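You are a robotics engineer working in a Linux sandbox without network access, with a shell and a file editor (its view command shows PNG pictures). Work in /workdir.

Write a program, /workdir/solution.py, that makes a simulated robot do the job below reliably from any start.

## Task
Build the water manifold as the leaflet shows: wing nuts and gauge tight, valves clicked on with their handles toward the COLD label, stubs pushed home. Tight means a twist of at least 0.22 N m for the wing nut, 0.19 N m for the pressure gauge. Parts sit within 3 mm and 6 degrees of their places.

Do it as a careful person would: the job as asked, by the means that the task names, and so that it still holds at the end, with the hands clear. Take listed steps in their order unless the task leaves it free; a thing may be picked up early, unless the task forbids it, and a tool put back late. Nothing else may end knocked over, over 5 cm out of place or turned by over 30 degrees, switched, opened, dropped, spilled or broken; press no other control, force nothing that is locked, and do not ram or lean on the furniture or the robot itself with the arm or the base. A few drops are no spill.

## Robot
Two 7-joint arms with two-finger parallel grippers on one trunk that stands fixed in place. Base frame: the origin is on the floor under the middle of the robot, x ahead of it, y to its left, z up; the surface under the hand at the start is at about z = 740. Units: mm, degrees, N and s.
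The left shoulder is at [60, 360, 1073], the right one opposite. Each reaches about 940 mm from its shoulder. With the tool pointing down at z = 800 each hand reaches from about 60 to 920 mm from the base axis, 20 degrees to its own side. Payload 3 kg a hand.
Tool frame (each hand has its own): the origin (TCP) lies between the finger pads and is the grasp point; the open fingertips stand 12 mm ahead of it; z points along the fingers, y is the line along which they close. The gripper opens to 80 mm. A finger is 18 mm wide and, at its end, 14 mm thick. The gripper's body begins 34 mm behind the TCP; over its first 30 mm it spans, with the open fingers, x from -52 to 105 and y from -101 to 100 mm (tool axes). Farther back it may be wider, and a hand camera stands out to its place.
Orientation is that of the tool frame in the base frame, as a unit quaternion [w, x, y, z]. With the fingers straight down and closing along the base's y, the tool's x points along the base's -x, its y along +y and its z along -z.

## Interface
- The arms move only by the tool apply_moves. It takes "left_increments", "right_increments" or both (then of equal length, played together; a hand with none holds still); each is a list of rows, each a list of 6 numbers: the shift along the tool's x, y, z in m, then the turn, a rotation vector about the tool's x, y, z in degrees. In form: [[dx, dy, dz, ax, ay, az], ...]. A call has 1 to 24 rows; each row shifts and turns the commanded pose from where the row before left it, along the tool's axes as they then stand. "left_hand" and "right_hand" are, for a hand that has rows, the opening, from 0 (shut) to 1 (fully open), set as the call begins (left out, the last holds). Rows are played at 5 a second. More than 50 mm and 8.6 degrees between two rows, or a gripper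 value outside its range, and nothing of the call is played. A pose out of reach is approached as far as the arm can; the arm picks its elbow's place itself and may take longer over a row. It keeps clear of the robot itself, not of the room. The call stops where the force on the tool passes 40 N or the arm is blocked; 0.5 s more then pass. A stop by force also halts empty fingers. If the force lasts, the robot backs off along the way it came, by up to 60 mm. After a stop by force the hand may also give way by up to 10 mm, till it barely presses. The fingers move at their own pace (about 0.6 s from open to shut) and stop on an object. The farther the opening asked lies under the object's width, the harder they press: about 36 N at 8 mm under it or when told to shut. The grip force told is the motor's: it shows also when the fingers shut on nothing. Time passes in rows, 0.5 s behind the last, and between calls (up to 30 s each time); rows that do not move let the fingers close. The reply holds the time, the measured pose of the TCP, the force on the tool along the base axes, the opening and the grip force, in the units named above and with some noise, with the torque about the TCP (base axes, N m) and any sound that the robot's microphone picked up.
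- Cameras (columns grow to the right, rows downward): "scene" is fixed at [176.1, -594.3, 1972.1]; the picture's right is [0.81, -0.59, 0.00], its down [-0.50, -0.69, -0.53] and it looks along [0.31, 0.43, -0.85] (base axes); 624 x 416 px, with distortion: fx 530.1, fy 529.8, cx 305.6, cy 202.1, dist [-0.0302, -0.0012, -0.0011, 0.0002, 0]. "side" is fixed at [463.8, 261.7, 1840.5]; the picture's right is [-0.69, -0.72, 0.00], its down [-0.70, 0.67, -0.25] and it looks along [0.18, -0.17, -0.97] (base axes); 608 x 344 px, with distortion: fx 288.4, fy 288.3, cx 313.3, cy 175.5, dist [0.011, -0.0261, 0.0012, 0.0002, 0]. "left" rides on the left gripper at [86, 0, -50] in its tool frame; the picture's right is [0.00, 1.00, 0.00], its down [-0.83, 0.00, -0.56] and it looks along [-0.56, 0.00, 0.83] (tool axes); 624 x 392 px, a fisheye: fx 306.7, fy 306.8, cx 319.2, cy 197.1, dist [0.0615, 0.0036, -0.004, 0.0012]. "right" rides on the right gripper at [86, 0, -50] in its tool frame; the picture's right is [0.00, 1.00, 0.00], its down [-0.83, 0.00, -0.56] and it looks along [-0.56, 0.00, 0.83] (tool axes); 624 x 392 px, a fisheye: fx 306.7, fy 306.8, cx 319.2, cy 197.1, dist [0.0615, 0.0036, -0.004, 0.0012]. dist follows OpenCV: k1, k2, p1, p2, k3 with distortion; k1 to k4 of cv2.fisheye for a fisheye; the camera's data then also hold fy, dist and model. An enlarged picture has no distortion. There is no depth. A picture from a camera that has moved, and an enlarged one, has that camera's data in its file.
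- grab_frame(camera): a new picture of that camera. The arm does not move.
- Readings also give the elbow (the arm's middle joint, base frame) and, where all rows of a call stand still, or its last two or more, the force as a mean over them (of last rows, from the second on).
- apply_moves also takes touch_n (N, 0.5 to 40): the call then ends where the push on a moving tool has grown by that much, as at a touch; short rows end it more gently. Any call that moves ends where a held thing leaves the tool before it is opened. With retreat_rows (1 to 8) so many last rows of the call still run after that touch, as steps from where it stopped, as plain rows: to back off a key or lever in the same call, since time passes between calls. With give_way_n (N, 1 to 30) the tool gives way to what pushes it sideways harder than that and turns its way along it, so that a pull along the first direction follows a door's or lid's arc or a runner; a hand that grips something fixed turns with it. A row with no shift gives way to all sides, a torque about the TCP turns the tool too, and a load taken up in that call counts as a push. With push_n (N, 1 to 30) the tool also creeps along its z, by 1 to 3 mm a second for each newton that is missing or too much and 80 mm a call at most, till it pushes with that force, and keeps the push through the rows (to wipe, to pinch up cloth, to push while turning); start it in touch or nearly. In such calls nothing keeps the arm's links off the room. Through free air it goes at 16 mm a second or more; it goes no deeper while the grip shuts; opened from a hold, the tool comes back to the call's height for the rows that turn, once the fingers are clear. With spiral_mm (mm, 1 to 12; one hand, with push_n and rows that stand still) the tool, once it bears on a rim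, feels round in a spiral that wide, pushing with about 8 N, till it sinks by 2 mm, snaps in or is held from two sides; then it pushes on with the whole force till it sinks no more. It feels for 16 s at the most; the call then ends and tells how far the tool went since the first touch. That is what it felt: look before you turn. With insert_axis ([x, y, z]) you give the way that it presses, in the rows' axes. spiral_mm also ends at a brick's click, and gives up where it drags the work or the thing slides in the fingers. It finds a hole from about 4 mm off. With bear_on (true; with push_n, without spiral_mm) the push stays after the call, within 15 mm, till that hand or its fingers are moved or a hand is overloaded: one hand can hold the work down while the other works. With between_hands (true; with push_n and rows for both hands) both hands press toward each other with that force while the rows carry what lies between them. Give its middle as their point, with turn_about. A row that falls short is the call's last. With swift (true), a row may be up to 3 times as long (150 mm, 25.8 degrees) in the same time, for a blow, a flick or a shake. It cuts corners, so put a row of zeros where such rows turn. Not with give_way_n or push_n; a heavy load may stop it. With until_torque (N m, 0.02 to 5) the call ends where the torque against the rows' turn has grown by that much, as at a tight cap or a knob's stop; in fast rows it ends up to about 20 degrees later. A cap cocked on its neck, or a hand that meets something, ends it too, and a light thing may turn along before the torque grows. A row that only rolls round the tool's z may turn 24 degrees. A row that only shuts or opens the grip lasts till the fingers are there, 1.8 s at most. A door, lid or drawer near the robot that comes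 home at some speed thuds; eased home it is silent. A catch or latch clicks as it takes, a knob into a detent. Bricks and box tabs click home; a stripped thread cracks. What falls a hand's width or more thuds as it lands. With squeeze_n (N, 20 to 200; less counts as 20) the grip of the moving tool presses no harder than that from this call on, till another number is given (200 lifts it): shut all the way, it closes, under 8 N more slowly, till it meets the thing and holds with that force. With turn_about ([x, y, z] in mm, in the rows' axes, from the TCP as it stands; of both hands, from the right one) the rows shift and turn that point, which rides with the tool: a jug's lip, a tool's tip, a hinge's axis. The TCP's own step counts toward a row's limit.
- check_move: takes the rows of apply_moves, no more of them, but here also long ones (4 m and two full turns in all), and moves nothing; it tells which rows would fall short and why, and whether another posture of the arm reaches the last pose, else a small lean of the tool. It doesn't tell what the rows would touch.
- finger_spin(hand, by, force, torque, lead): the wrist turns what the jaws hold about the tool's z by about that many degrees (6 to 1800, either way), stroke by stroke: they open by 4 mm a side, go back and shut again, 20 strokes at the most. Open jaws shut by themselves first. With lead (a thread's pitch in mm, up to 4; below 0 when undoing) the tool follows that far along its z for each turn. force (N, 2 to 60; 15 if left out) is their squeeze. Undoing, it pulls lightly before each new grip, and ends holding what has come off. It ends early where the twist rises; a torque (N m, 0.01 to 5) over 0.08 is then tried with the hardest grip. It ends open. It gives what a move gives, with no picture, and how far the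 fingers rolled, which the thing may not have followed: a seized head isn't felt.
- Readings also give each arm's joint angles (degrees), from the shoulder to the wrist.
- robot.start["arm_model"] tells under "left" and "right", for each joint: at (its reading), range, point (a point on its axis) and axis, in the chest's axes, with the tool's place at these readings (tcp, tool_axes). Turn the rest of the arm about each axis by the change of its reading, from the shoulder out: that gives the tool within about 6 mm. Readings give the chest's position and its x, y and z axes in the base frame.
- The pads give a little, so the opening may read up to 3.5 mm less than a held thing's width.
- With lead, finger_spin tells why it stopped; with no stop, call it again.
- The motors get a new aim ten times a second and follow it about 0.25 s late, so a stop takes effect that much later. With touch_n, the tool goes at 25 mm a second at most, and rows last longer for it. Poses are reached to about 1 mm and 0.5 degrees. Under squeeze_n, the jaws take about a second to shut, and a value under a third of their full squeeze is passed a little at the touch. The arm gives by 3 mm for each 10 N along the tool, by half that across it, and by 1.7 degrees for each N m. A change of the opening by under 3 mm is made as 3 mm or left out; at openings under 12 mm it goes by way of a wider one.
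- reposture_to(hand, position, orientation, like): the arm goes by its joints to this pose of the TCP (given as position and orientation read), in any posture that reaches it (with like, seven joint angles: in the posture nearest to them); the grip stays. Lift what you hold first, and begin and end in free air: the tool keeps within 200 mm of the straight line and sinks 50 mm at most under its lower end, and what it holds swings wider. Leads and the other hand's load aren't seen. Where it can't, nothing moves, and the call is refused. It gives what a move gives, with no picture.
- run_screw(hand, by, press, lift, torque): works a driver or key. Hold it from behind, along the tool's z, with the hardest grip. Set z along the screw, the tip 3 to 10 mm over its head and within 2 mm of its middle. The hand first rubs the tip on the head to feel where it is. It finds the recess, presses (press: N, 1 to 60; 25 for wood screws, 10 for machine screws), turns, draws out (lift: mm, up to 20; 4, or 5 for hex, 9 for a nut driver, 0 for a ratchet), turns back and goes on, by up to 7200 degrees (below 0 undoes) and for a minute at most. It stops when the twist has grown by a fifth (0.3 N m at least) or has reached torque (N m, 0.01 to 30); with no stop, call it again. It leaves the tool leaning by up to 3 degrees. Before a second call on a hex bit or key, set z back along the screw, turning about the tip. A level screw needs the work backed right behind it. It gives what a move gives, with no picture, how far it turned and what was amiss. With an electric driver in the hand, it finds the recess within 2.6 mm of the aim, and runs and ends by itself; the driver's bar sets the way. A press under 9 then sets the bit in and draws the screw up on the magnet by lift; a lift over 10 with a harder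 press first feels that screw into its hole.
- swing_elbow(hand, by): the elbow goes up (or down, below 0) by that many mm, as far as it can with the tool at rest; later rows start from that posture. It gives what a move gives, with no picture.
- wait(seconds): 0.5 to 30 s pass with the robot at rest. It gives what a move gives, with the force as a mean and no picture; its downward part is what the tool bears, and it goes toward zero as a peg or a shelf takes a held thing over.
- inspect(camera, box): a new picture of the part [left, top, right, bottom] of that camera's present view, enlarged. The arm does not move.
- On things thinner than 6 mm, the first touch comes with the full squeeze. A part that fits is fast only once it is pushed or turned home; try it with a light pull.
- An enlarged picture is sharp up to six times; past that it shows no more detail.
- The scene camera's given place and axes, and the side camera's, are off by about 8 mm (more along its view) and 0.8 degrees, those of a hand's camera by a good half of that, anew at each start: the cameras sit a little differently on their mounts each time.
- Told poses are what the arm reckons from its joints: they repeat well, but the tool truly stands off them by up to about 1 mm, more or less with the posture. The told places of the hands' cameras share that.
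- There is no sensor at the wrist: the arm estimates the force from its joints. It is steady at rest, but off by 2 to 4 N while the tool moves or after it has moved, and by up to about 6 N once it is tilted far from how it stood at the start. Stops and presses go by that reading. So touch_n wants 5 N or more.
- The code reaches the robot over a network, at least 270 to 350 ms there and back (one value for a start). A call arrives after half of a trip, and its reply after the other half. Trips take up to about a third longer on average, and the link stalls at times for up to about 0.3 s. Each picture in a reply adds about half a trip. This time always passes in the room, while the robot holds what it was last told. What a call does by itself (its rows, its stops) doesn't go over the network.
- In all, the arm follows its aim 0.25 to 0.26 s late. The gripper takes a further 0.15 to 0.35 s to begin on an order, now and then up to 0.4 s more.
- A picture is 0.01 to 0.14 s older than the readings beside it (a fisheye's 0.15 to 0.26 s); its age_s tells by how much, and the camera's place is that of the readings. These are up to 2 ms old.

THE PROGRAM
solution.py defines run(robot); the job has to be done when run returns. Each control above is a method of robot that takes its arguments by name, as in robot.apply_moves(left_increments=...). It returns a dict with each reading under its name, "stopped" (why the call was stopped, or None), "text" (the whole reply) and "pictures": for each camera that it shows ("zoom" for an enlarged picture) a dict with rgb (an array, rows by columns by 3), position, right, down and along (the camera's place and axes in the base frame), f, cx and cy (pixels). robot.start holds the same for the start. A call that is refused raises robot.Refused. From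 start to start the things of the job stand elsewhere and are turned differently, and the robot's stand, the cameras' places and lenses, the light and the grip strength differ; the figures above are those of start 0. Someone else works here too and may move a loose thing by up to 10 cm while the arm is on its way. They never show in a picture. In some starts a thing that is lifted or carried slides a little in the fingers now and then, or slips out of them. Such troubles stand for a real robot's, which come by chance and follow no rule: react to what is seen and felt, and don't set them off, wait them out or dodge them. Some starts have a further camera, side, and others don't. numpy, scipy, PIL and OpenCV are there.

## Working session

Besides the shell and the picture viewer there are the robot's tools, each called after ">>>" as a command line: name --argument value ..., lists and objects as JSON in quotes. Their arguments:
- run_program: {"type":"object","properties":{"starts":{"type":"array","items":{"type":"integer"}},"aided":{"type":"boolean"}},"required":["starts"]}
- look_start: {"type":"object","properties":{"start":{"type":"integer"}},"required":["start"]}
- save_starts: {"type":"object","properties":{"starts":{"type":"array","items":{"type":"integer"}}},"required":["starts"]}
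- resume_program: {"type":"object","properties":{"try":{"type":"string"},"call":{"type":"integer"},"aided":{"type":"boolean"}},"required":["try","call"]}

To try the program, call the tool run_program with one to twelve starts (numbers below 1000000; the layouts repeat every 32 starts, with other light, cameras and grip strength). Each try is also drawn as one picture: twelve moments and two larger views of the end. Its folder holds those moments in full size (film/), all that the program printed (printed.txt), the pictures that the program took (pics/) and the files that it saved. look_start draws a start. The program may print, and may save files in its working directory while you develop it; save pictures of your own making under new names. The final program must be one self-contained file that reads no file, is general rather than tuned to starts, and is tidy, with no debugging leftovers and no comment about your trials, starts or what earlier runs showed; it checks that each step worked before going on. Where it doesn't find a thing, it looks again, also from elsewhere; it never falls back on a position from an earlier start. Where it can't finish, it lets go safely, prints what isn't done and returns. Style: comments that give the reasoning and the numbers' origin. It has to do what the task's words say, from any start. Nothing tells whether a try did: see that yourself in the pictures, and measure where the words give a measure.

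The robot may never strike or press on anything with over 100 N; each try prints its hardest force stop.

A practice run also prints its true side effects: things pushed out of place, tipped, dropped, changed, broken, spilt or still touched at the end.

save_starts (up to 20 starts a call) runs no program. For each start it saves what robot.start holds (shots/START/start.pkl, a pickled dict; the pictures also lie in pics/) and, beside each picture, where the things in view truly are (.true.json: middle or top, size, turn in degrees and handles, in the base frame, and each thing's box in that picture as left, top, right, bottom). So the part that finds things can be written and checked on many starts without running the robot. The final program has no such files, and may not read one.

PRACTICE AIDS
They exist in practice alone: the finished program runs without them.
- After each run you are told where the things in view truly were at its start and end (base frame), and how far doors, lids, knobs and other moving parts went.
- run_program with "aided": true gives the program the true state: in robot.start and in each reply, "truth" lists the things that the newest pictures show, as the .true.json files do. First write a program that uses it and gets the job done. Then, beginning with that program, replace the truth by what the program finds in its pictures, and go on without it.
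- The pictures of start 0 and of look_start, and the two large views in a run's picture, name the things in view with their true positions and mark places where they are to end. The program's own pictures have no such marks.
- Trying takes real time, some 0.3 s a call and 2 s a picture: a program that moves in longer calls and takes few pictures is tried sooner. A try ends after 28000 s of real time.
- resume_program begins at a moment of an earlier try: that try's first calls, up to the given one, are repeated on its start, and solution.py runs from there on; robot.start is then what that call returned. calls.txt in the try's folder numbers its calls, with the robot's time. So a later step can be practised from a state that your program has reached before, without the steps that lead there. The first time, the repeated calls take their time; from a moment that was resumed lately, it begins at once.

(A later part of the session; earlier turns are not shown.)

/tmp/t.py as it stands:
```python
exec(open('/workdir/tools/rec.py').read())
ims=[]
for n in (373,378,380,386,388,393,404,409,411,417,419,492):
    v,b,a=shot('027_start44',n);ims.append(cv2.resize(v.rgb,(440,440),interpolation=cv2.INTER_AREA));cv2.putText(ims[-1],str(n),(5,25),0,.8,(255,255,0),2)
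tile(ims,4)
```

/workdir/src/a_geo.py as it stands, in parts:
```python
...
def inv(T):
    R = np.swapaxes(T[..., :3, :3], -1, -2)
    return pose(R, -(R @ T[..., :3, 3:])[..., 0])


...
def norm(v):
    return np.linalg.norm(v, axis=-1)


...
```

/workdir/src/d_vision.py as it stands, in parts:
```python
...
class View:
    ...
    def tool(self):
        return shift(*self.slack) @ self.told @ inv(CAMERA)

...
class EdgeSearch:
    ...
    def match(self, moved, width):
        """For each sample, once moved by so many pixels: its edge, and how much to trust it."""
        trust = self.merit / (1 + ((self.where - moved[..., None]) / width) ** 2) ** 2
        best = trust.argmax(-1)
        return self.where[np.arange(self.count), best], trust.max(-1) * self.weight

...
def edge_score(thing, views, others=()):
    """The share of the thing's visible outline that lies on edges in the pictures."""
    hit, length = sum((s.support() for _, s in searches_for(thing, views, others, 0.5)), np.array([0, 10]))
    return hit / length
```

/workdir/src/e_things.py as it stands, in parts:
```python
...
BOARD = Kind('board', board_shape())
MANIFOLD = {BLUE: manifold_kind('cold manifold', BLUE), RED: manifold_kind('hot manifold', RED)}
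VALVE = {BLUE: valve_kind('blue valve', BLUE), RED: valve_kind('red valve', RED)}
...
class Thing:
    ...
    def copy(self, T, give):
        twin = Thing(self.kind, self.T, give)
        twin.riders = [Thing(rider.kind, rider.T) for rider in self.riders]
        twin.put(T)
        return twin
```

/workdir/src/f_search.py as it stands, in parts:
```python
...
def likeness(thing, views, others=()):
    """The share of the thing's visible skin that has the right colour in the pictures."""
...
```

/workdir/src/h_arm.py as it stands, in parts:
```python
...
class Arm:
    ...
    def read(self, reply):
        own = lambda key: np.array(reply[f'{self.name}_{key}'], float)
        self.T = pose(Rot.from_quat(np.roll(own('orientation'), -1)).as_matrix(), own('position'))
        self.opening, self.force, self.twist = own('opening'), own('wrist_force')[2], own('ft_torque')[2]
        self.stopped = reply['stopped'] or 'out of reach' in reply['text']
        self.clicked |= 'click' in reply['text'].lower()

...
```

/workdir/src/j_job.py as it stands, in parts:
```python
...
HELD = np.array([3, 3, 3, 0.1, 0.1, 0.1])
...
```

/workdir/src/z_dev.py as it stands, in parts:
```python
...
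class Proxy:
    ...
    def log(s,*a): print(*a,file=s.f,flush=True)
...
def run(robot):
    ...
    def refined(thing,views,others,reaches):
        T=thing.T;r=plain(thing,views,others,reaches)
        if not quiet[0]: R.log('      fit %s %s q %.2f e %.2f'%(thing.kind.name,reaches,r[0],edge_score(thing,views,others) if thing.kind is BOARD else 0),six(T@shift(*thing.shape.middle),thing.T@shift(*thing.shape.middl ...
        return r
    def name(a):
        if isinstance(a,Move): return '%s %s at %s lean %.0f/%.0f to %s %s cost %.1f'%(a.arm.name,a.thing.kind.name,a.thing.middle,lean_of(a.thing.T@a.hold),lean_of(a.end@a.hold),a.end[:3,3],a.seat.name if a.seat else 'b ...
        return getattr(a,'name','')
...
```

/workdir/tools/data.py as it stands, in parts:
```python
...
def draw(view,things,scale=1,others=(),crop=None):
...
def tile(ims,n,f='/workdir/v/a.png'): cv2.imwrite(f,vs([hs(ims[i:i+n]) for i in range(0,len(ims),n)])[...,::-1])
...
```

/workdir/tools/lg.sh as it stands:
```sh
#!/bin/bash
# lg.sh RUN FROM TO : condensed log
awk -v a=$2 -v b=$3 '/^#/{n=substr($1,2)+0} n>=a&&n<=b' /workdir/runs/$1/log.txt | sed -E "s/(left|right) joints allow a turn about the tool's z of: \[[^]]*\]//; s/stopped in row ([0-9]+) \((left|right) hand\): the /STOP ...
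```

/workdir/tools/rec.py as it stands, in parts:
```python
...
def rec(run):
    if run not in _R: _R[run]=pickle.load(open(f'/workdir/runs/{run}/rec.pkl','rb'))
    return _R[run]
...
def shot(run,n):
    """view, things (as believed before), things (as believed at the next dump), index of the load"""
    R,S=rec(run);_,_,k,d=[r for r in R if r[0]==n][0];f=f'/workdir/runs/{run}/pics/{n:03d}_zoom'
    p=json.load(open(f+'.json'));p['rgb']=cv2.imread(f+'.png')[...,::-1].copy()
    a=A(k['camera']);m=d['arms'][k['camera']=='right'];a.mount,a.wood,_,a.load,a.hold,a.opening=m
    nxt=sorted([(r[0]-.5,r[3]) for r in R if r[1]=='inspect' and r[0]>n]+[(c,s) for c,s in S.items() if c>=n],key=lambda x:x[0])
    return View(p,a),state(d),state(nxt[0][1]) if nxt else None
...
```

View /workdir/v/a.png

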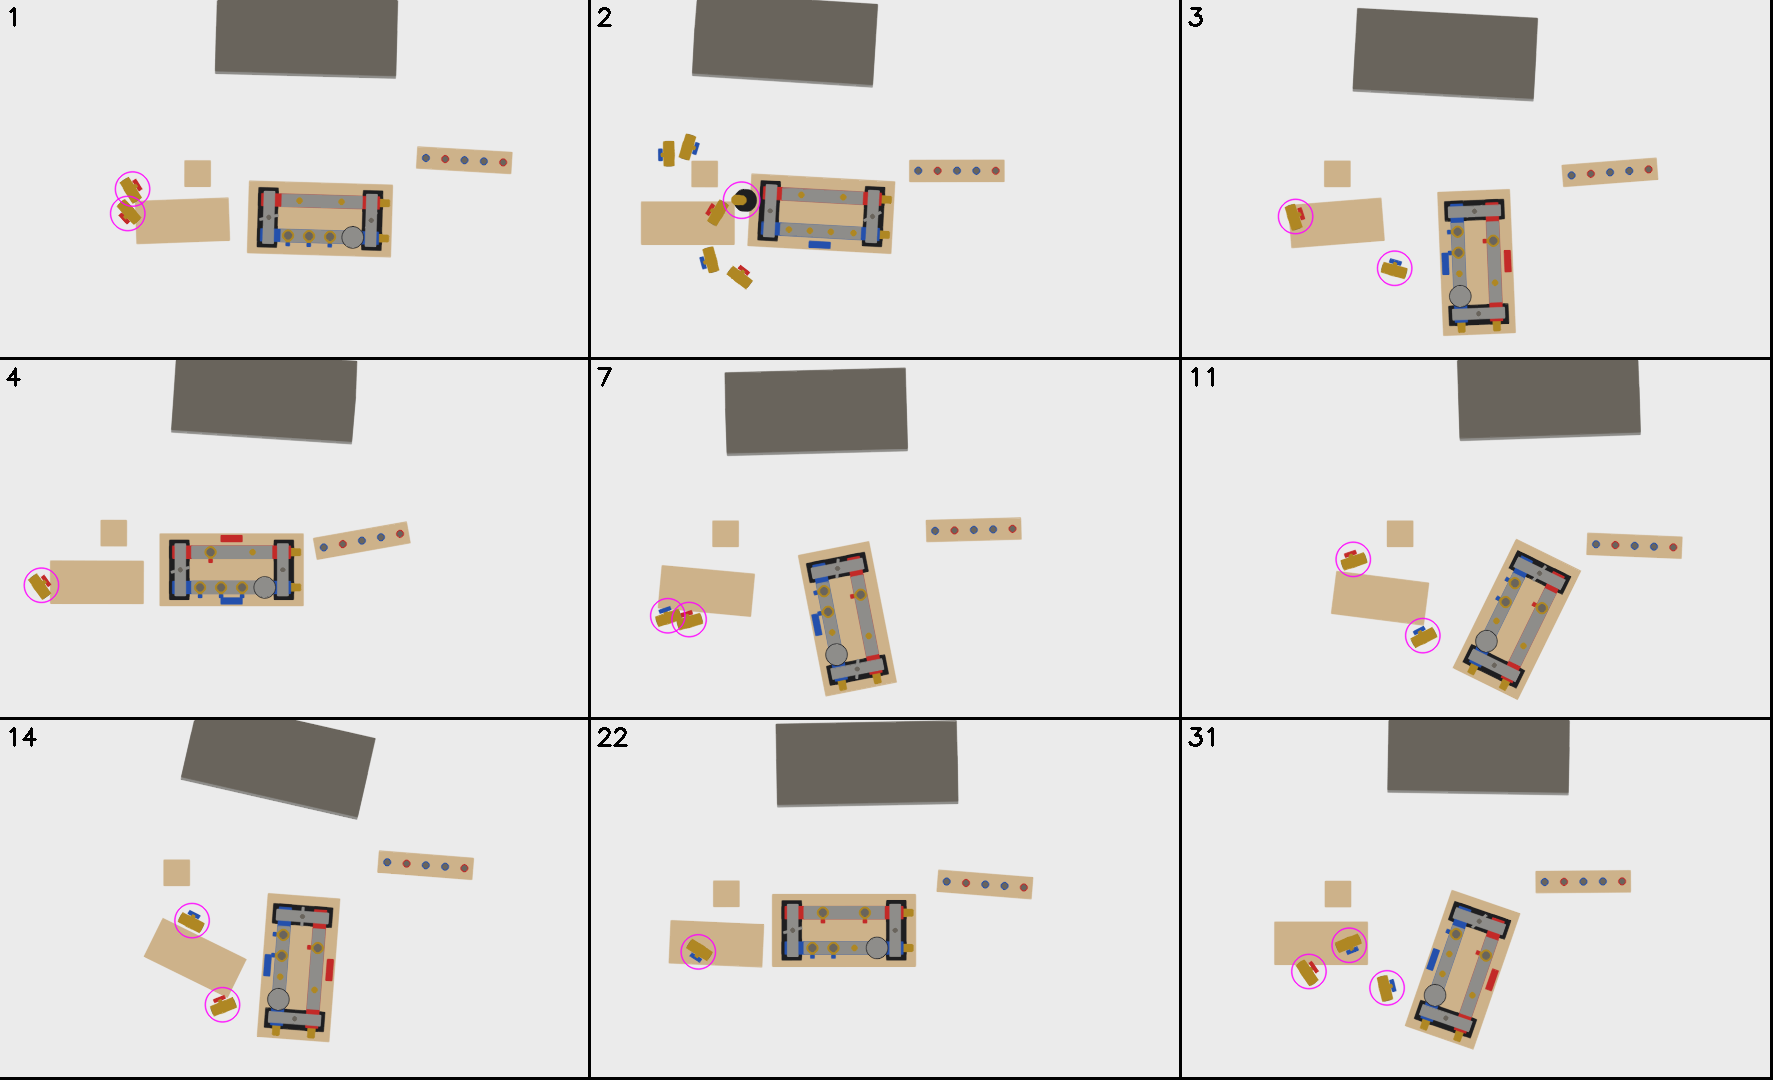

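```bash
cd /workdir; ls runs/027_start44/pics/*zoom.png | wc -l; grep -c " pic " runs/027_start44/log.txt; python3 - <<'E'
s=open('/workdir/tools/rec.py').read()
s=s.replace("f=f'/workdir/runs/{run}/pics/{n:03d}_zoom'","f=sorted(glob.glob(f'/workdir/runs/{run}/pics/*_zoom.png'),key=lambda f:int(f.split('/')[-1].split('_')[0]))[::-1][sum(r[1]=='inspect' and r[0]>n for r in R)][:-4]")
open('/workdir/tools/rec.py','w').write(s)
E
python3 /tmp/t.py
```

```text
105
105
```

View /workdir/v/a.png

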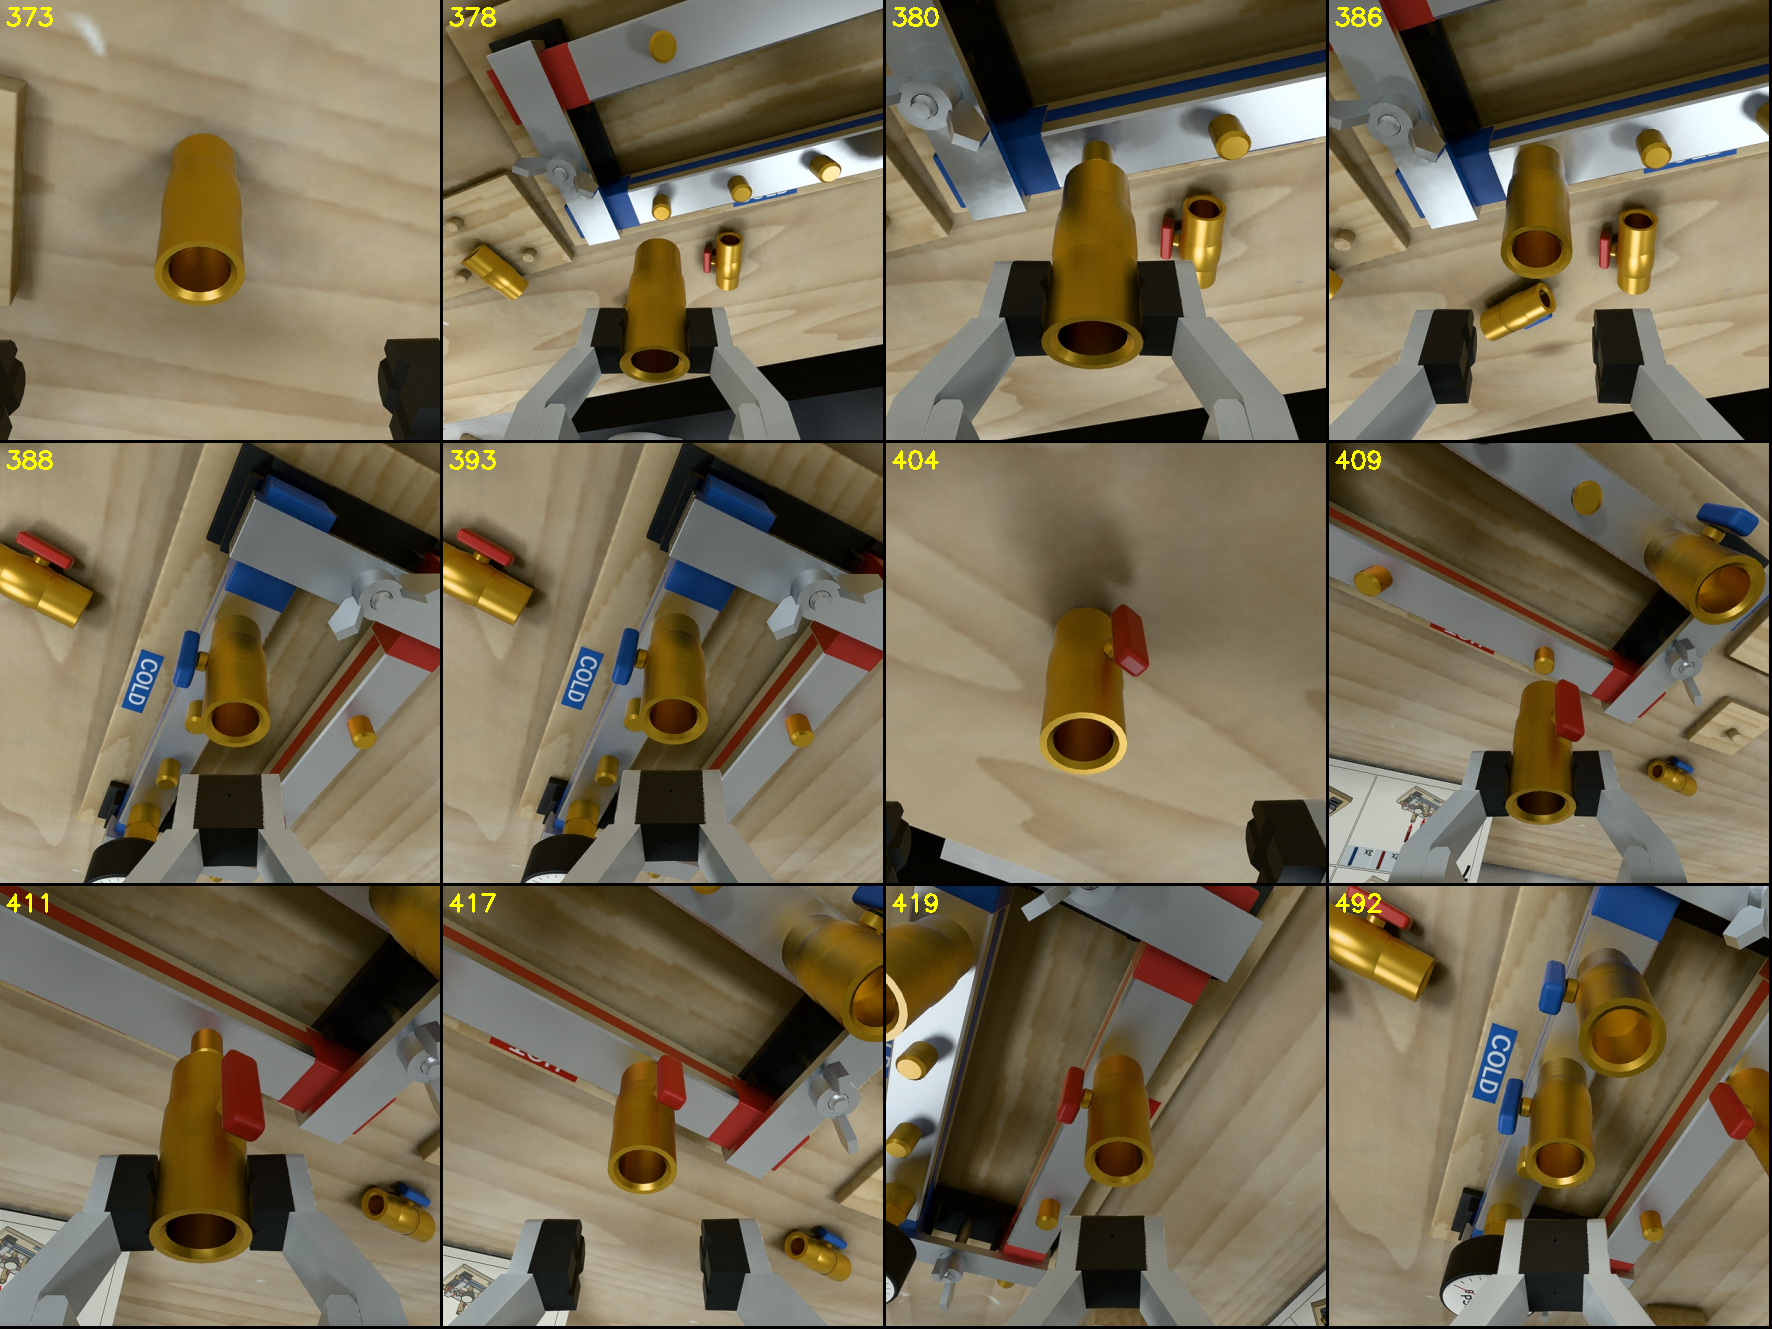

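```bash
cd /workdir; cat > tools/fits.py <<'E'
import re,glob,sys,collections,numpy as np
D=collections.defaultdict(list)
for f in sum([glob.glob(f'/workdir/runs/{r}*/log.txt') for r in sys.argv[1:]],[]):
    ctx='';seen=set()
    for l in open(f):
        if l.startswith('=='): 
            if l.split()[1]!='see_load': ctx=l.split()[1]
        if ' pic ' in l: seen=set()
        m=re.match(r' +fit (.*) \((.*)\) q ([\d.]+) e ([\d.]+)',l)
        if m and m[1] not in seen:
            seen.add(m[1]);k=m[1].split()[-1];D[(k,ctx+(' fine' if m[2] in('3,','2,') else ''))].append(float(m[4]) if k=='board' else float(m[3]))
for k in sorted(D): v=np.sort(D[k]);print(k,len(v),'low',v[:5],'median %.2f'%np.median(v))
E
python3 tools/fits.py 027; tools/lg.sh 027_start5 545 569 | cut -c1-150;  Q=1 tools/lg.sh 027_start45 240 250 | cut -c1-170
```

```text
('board', 'line_up') 36 low [0.49 0.53 0.53 0.53 0.53] median 0.66
('board', 'line_up fine') 39 low [0.5  0.52 0.54 0.54 0.55] median 0.66
('board', 'see_seated') 71 low [0.49 0.5  0.51 0.52 0.56] median 0.64
('gauge', 'line_up') 7 low [0.58 0.58 0.61 0.61 0.63] median 0.61
('gauge', 'pick') 3 low [0.51 0.58 0.6 ] median 0.58
('gauge', 'see_seated') 9 low [0.51 0.54 0.54 0.58 0.59] median 0.59
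('manifold', 'line_up') 16 low [0.53 0.54 0.56 0.58 0.65] median 0.66
('manifold', 'line_up fine') 14 low [0.5  0.51 0.52 0.53 0.56] median 0.64
('manifold', 'pick') 11 low [0.14 0.49 0.58 0.6  0.61] median 0.61
('manifold', 'see_seated') 8 low [0.56 0.6  0.67 0.68 0.69] median 0.69
('nut', 'line_up') 15 low [0.66 0.67 0.69 0.69 0.69] median 0.72
('nut', 'pick') 16 low [0.35 0.55 0.58 0.6  0.63] median 0.65
('nut', 'see_seated') 21 low [0.2  0.23 0.27 0.28 0.28] median 0.42
('nut', 'set_down') 6 low [0.47 0.5  0.51 0.52 0.52] median 0.52
('strap', 'line_up') 17 low [0.56 0.58 0.62 0.64 0.64] median 0.68
('strap', 'pick') 10 low [0.74 0.75 0.76 0.76 0.77] median 0.78
('strap', 'see_seated') 8 low [0.7  0.75 0.77 0.79 0.79] median 0.79
('strap', 'set_down') 1 low [0.66] median 0.66
('valve', 'line_up') 20 low [0.26 0.27 0.27 0.28 0.28] median 0.31
('valve', 'pick') 30 low [0.27 0.28 0.32 0.33 0.34] median 0.48
('valve', 'see_seated') 25 low [0.25 0.26 0.26 0.27 0.28] median 0.43
('valve', 'set_down') 16 low [0.32 0.42 0.45 0.46 0.46] median 0.48
#545 t 1336.1 l n1 d0 a0 hand: 0.41 p [403.5 -68 755.7] F [-0.5 0.7 0.1] Mz 0.12 o 33.0 
#546 t 1337.9 l n5 d73 a0 p [403.2 -68 828.8] F [0.8 0.7 0 ] Mz -0.07 o 33.0 
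== pick @546 t 1338 left red valve at [396.1 -44.1 751.3] lean 47/45 to [390.2 -42.2 740.2] bench cost 9.2
#547 t 1341.1 l n8 d20 a55 hand: 1.0 p [403.5 -68 848.9] F [-1.3 0.5 -0.6] Mz 0.02 o 80.1 
 fit red valve (10, 5) q 0.58 [-0.2 -0.7 -0.2 -1.9 2.7 0.1]
 fit red valve (6, 3) q 0.34 [ 0.1 -0.3 0.2 -0.7 -2.3 0.3]
 fit red valve (6, 3) q 0.54 [0 0.1 -0.2 -0.1 0.1 -0.1]
#549 t 1348.3 l n7 d93 a0 touch_n: 8, hand: 0.42 p [403.8 -68.2 757.1] F [-0.3 0 0.9] Mz 0.16 o 34.4 
#550 t 1349.7 l n1 d0 a0 hand: 0.0 p [403.8 -68.3 757.2] F [-0.9 1.7 0.7] Mz 0.16 o 23.5 
== set_down @550 t 1350 left red valve at [395.8 -44.8 751.1] lean 47/45 to [390.2 -42.2 740.2] bench cost 9.2
#551 t 1354.2 l n18 d135 a101 p [392.6 -37.9 867.3] F [-1.7 0.3 -2.2] Mz -0.05 o 23.5 
 fit red valve (6, 3) q 0.56 [ 0.3 -0.5 0.6 -0.3 -0.1 -2.2]
#553 t 1359.7 l n7 d79 a2 touch_n: 8 p [390.5 -37.4 792.3] F [ 0.2 -1.6 -1.3] Mz -0.14 o 23.5 STOP7 force
#554 t 1361.1 l n1 d0 a0 hand: 0.42 p [390.5 -37.4 792.3] F [ 0.3 -1.4 -1.6] Mz -0.14 o 33.3 
#555 t 1362.9 l n5 d63 a0 p [390.6 -36.7 854.1] F [-0.6 0.3 -3.6] Mz -0.08 o 33.3 
== pick @555 t 1363 left red valve at [394.6 -45.1 768.2] lean 0/0 to [653.2 4.1 791.7] hot valve 1 cost 2.4
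#556 t 1366.2 l n10 d23 a71 hand: 1.0 p [390.1 -42.2 834.1] F [-0.8 0.3 -0.8] Mz 0.08 o 79.8 
 fit red valve (10, 5) q 0.33 [-0.6 -0.6 0.8 0 -0.2 2.4]
 fit red valve (6, 3) q 0.21 [-1.4 1.9 3.3 -1.8 -1.7 2.1]
 fit red valve (6, 3) q 0.33 [0 0.1 0.8 0.1 0 0.9]
#558 t 1371.4 l n6 d46 a3 touch_n: 8, hand: 0.42 p [389.6 -42.9 788.9] F [-0.3 2.4 0.5] Mz 0.11 o 34.4 
#559 t 1372.8 l n1 d0 a0 hand: 0.0 p [389.5 -42.9 789 ] F [-0.5 1.8 0.5] Mz 0.06 o 23.0 
== insert @559 t 1373 left red valve at [394 -45.6 769 ] lean 0/0 to [653.2 4.1 791.7] hot valve 1 cost 2.0
#560 t 1378.5 l n24 d394 a154 p [653.7 5.6 876.8] F [-0.9 0.2 -1.1] Mz -0.03 o 23.0 
 fit red valve (6, 3) q 0.27 [ 0.7 -0.2 1.2 0.4 2.7 -0.7]
 fit red valve (10, 5) q 0.27 [ 0.7 0 1.2 0.4 2.7 -2.8]
 fit red valve (10, 5) q 0.27 [-10.1 3.8 -2.2 6.8 17.7 -11.6]
 fit red valve (10, 5) q 0.27 [ 3.2 0.4 -5.9 -8 -19.5 -13.4]
 fit board (6, 3) q 0.51 e 0.71 [-0.5 0.8 1.3 -0.2 0 -0.3]
#562 t 1381.7 l n3 d18 a3 touch_n: 8 p [652.1 5.2 861.4] F [-0.3 2.1 -0.1] Mz -0.02 o 23.0 
 fit red valve (6, 3) q 0.26 [-3.8 1.2 -4.2 -1.1 -3.5 -1.6]
 fit red valve (10, 5) q 0.26 [ -3.8 2.1 -4.3 -0.9 -3.6 -10.6]
 fit red valve (10, 5) q 0.15 [ -5.9 -0.3 -15.2 4.8 25.3 21.2]
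 fit red valve (10, 5) q 0.26 [ 2.2 -1 -6.6 -5.8 -23 4.1]
 fit board (3,) q 0.48 e 0.66 [ 0.5 -0.5 1.3 -0.1 -0.1 0.4]
 fit hot manifold (2,) q 0.63 [ 0.1 0.1 0.3 -0.1 0.2 0 ]
#564 t 1386.0 l n13 d26 a4 touch_n: 8 p [657.3 3.7 847.7] F [ 0.1 1 -5.6] Mz 0.10 o 22.7 STOP12 force
== push @564 t 1386 left hot valve 1 
#565 t 1388.1 l n5 d10 a0 touch_n: 12.0 p [657.3 3.8 846.3] F [-2 1.8 -0.7] Mz 0.06 o 22.7 STOP5 force
#566 t 1390.8 l n10 d19 a0 touch_n: 24 p [658.7 3.4 844.4] F [ 0.2 0.8 -1.5] Mz 0.09 o 22.7 STOP9 force
#567 t 1392.0 l n1 d0 a0 hand: 0.41 p [657.7 3.5 844.5] F [ 0.2 -0.1 -1 ] Mz 0.04 o 32.5 
#568 t 1393.7 l n4 d43 a0 p [657.5 4 886.7] F [-0.2 1 -0.5] Mz 0.04 o 32.5 
 fit board (6, 3) q 0.47 e 0.64 [ 0.1 0.1 1.1 -0.2 -0.1 0.1]
 fit red valve (5, 2) q 0.32 [ 0.9 0.2 4.7 0 2.3 -1.5]
!! SETBACK the hot valve 1 does not sit right
#240 t 564.1 r n9 d1 a180 p [365.9 -13.2 815.8] F [-0.2 -0.1 -1.5] Mz -0.09 o 56.2 q [0, 23, 43, 142, -37, 26, -109] 
#241 t 565.8 r n1 d0 a0 hand: 0.0 p [366.7 -15.4 815.7] F [-0.2 -3.5 -0.8] Mz -0.05 o 16.2 q [0, 23, 43, 142, -36, 26, -110] 
#242 t 569.9 r n16 d1 a180 until_torque: 0.37 p [363.7 -12.8 814.6] F [-6.4 2.2 -1.3] Mz 0.02 o 16.3 q [37, 16, 11, 144, -8, 21, 51] 
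#243 t 571.8 r n1 d0 a0 hand: 0.7 p [363.7 -12.8 814.6] F [ 0.1 -1.4 -1.4] Mz -0.17 o 56.3 q [37, 16, 11, 144, -8, 21, 51] 
#244 t 574.5 r n9 d6 a181 p [371.5 -17 816 ] F [ 0.6 -0.6 -0.8] Mz -0.07 o 56.3 q [0, 23, 42, 142, -37, 25, -109] 
#245 t 576.3 r n1 d0 a0 hand: 0.0 p [371.4 -16.2 816.8] F [ 0.9 2.8 -0.9] Mz -0.01 o 16.2 q [0, 22, 42, 142, -37, 25, -109] 
#246 t 578.2 r n16 d1 a181 until_torque: 0.37 p [371.1 -19.8 816.4] F [ 1.7 1 -1.2] Mz -0.23 o 16.6 q [8, 20, 35, 143, -29, 24, -72] STOP5 torque
#247 t 579.2 r n1 d0 a3 p [370.9 -19.7 816.4] F [ 0.8 -1 -0.1] Mz 0.22 o 16.7 q [8, 20, 35, 143, -29, 24, -70] 
#248 t 580.3 r n1 d0 a3 p [370.7 -19.6 816.4] F [ 1 0 -0.6] Mz 0.50 o 16.9 q [9, 20, 34, 143, -28, 24, -68] 
#249 t 582.0 r n1 d0 a0 hand: 0.7 p [370.9 -19.7 816.5] F [ 0.6 -0.7 -0.5] Mz -0.09 o 55.9 q [9, 20, 34, 143, -28, 24, -67] 
#250 t 583.7 r n4 d42 a0 p [371.3 -19.8 857.3] F [ 0.6 -0.7 -1.7] Mz -0.25 o 55.9 q [3, 12, 42, 144, -18, 28, -75] 
```

```bash
cd /workdir; cat > /tmp/t.py <<'E'
exec(open('/workdir/tools/rec.py').read())
ims=[]
def one(run,n,kind,r=150,sc=1):
    v,b,a=shot(run,n);a=a or b
    t=[x for x in b if x.kind.name.endswith(kind)];t=min(t,key=lambda x:norm(x.middle-v.tool[:3,3]));i=b.index(t)
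    if v.arm.load is not None and v.arm.load==i: t.T=v.tool@inv(v.arm.hold);q,t=refined(t.copy(t.T,HELD),[v],[x for x in b if x is not t],(6,3))
    elif len(a)==len(b): t=a[i];b=a
    im=draw(v,[t],sc,[x for j,x in enumerate(b) if j!=i],(t.middle,r));im=cv2.resize(im,(440,440),interpolation=cv2.INTER_CUBIC);cv2.putText(im,'%s %d e%.2f l%.2f'%(run[-2:],n,edge_score(t,[v],b),likeness(t,[v],b)),(5,25),0,.7,(255,255,0),2);ims.append(im)
one('027_start5',27,'cold manifold',310);one('027_start44',188,'nut',160,2);one('027_start44',411,'valve',400,2);one('027_start44',404,'valve',300,2)
one('027_start44',409,'valve',260,2);one('027_start0',259,'nut',300,2);one('027_start5',569,'valve',300,2);one('027_start5',487,'valve',300,2)
tile(ims,4)
E
python3 /tmp/t.py
```

```text
(no output)
```

View /workdir/v/a.png

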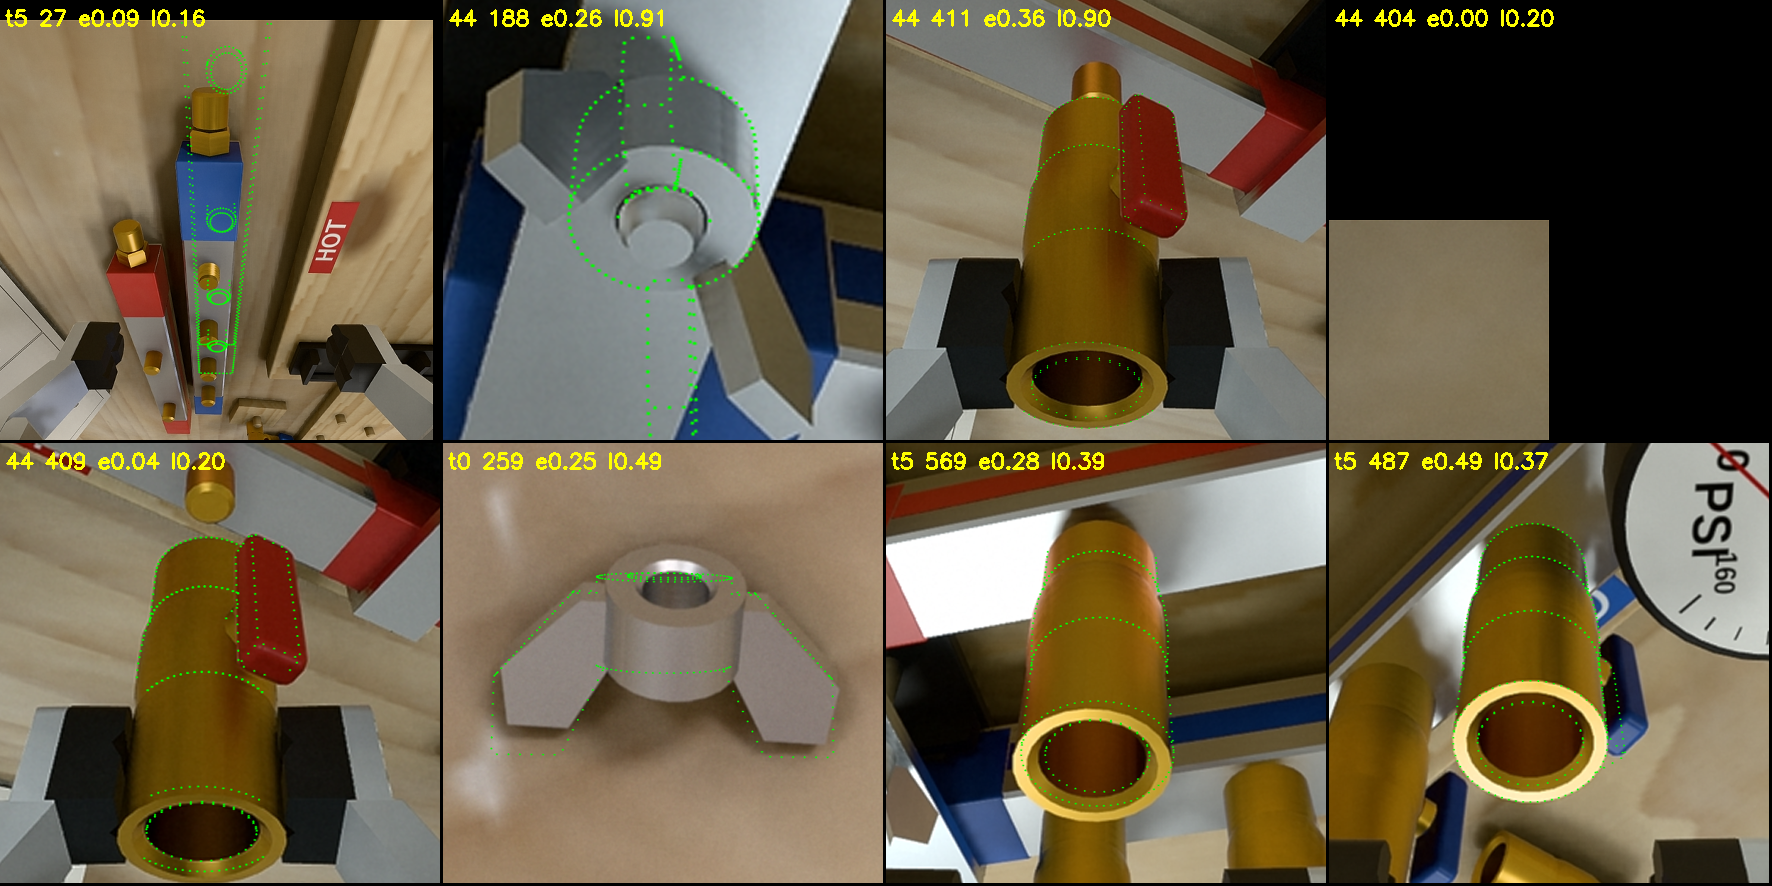

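```bash
cd /workdir && ls -la src tools && wc -l src/*.py
```

```text
src:
total 136
drwxr-xr-x  2 agent agent  4096 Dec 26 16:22 .
drwxr-xr-x 10 agent agent  4096 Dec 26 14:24 ..
-rw-r--r--  1 agent agent  2280 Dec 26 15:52 a_geo.py
-rw-r--r--  1 agent agent  4791 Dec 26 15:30 b_shape.py
-rw-r--r--  1 agent agent  4359 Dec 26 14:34 c_parts.py
-rw-r--r--  1 agent agent 13987 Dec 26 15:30 d_vision.py
-rw-r--r--  1 agent agent  5087 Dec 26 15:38 e_things.py
-rw-r--r--  1 agent agent 16011 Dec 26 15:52 f_search.py
-rw-r--r--  1 agent agent  4683 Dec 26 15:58 g_kin.py
-rw-r--r--  1 agent agent  6137 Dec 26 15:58 h_arm.py
-rw-r--r--  1 agent agent 12274 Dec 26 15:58 i_plan.py
-rw-r--r--  1 agent agent 22061 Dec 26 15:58 j_job.py
-rw-r--r--  1 agent agent  5619 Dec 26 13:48 x2.py
-rw-r--r--  1 agent agent  5428 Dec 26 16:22 z_dev.py

tools:
total 148
drwxr-xr-x  2 agent agent  4096 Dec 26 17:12 .
drwxr-xr-x 10 agent agent  4096 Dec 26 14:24 ..
-rwxr-xr-x  1 agent agent   111 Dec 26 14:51 all.sh
-rw-r--r--  1 agent agent  1846 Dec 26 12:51 base.py
-rwxr-xr-x  1 agent agent   113 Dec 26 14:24 build.sh
-rw-r--r--  1 agent agent  2011 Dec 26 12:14 cal.py
-rw-r--r--  1 agent agent  1468 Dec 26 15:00 chk.py
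-rw-r--r--  1 agent agent  2727 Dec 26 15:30 data.py
-rw-r--r--  1 agent agent  1498 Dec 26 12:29 f1.py
-rw-r--r--  1 agent agent  2076 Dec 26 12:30 f2.py
-rw-r--r--  1 agent agent  1368 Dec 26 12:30 f3.py
-rw-r--r--  1 agent agent   499 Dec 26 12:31 f4.py
-rw-r--r--  1 agent agent  1781 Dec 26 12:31 f5.py
-rw-r--r--  1 agent agent  1859 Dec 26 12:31 f6.py
-rw-r--r--  1 agent agent  2369 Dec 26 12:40 f7.py
-rw-r--r--  1 agent agent   919 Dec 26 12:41 f8.py
-rw-r--r--  1 agent agent 13798 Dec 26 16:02 fake.py
-rw-r--r--  1 agent agent   669 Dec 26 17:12 fits.py
-rw-r--r--  1 agent agent  4040 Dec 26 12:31 fitshape.py
-rwxr-xr-x  1 agent agent   591 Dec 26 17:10 lg.sh
-rw-r--r--  1 agent agent   623 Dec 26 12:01 list.py
-rw-r--r--  1 agent agent  1421 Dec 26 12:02 mont.py
-rw-r--r--  1 agent agent  1622 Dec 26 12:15 ortho.py
-rw-r--r--  1 agent agent  1271 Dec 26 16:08 plan.py
-rw-r--r--  1 agent agent  1440 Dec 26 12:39 reach.py
-rw-r--r--  1 agent agent  1597 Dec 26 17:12 rec.py
-rw-r--r--  1 agent agent   433 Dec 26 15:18 s1.py
-rw-r--r--  1 agent agent   167 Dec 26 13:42 show.py
-rw-r--r--  1 agent agent   520 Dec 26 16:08 staged.py
-rw-r--r--  1 agent agent  2096 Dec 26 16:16 stuck.py
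-rw-r--r--  1 agent agent  1350 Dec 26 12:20 surv.py
-rw-r--r--  1 agent agent  1909 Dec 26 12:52 t1.py
-rw-r--r--  1 agent agent   582 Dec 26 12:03 tile.py
-rwxr-xr-x  1 agent agent   141 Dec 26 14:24 x.sh
    82 src/a_geo.py
    92 src/b_shape.py
    87 src/c_parts.py
   262 src/d_vision.py
   106 src/e_things.py
   316 src/f_search.py
    90 src/g_kin.py
   114 src/h_arm.py
   235 src/i_plan.py
   444 src/j_job.py
    86 src/x2.py
    82 src/z_dev.py
  1996 total
```

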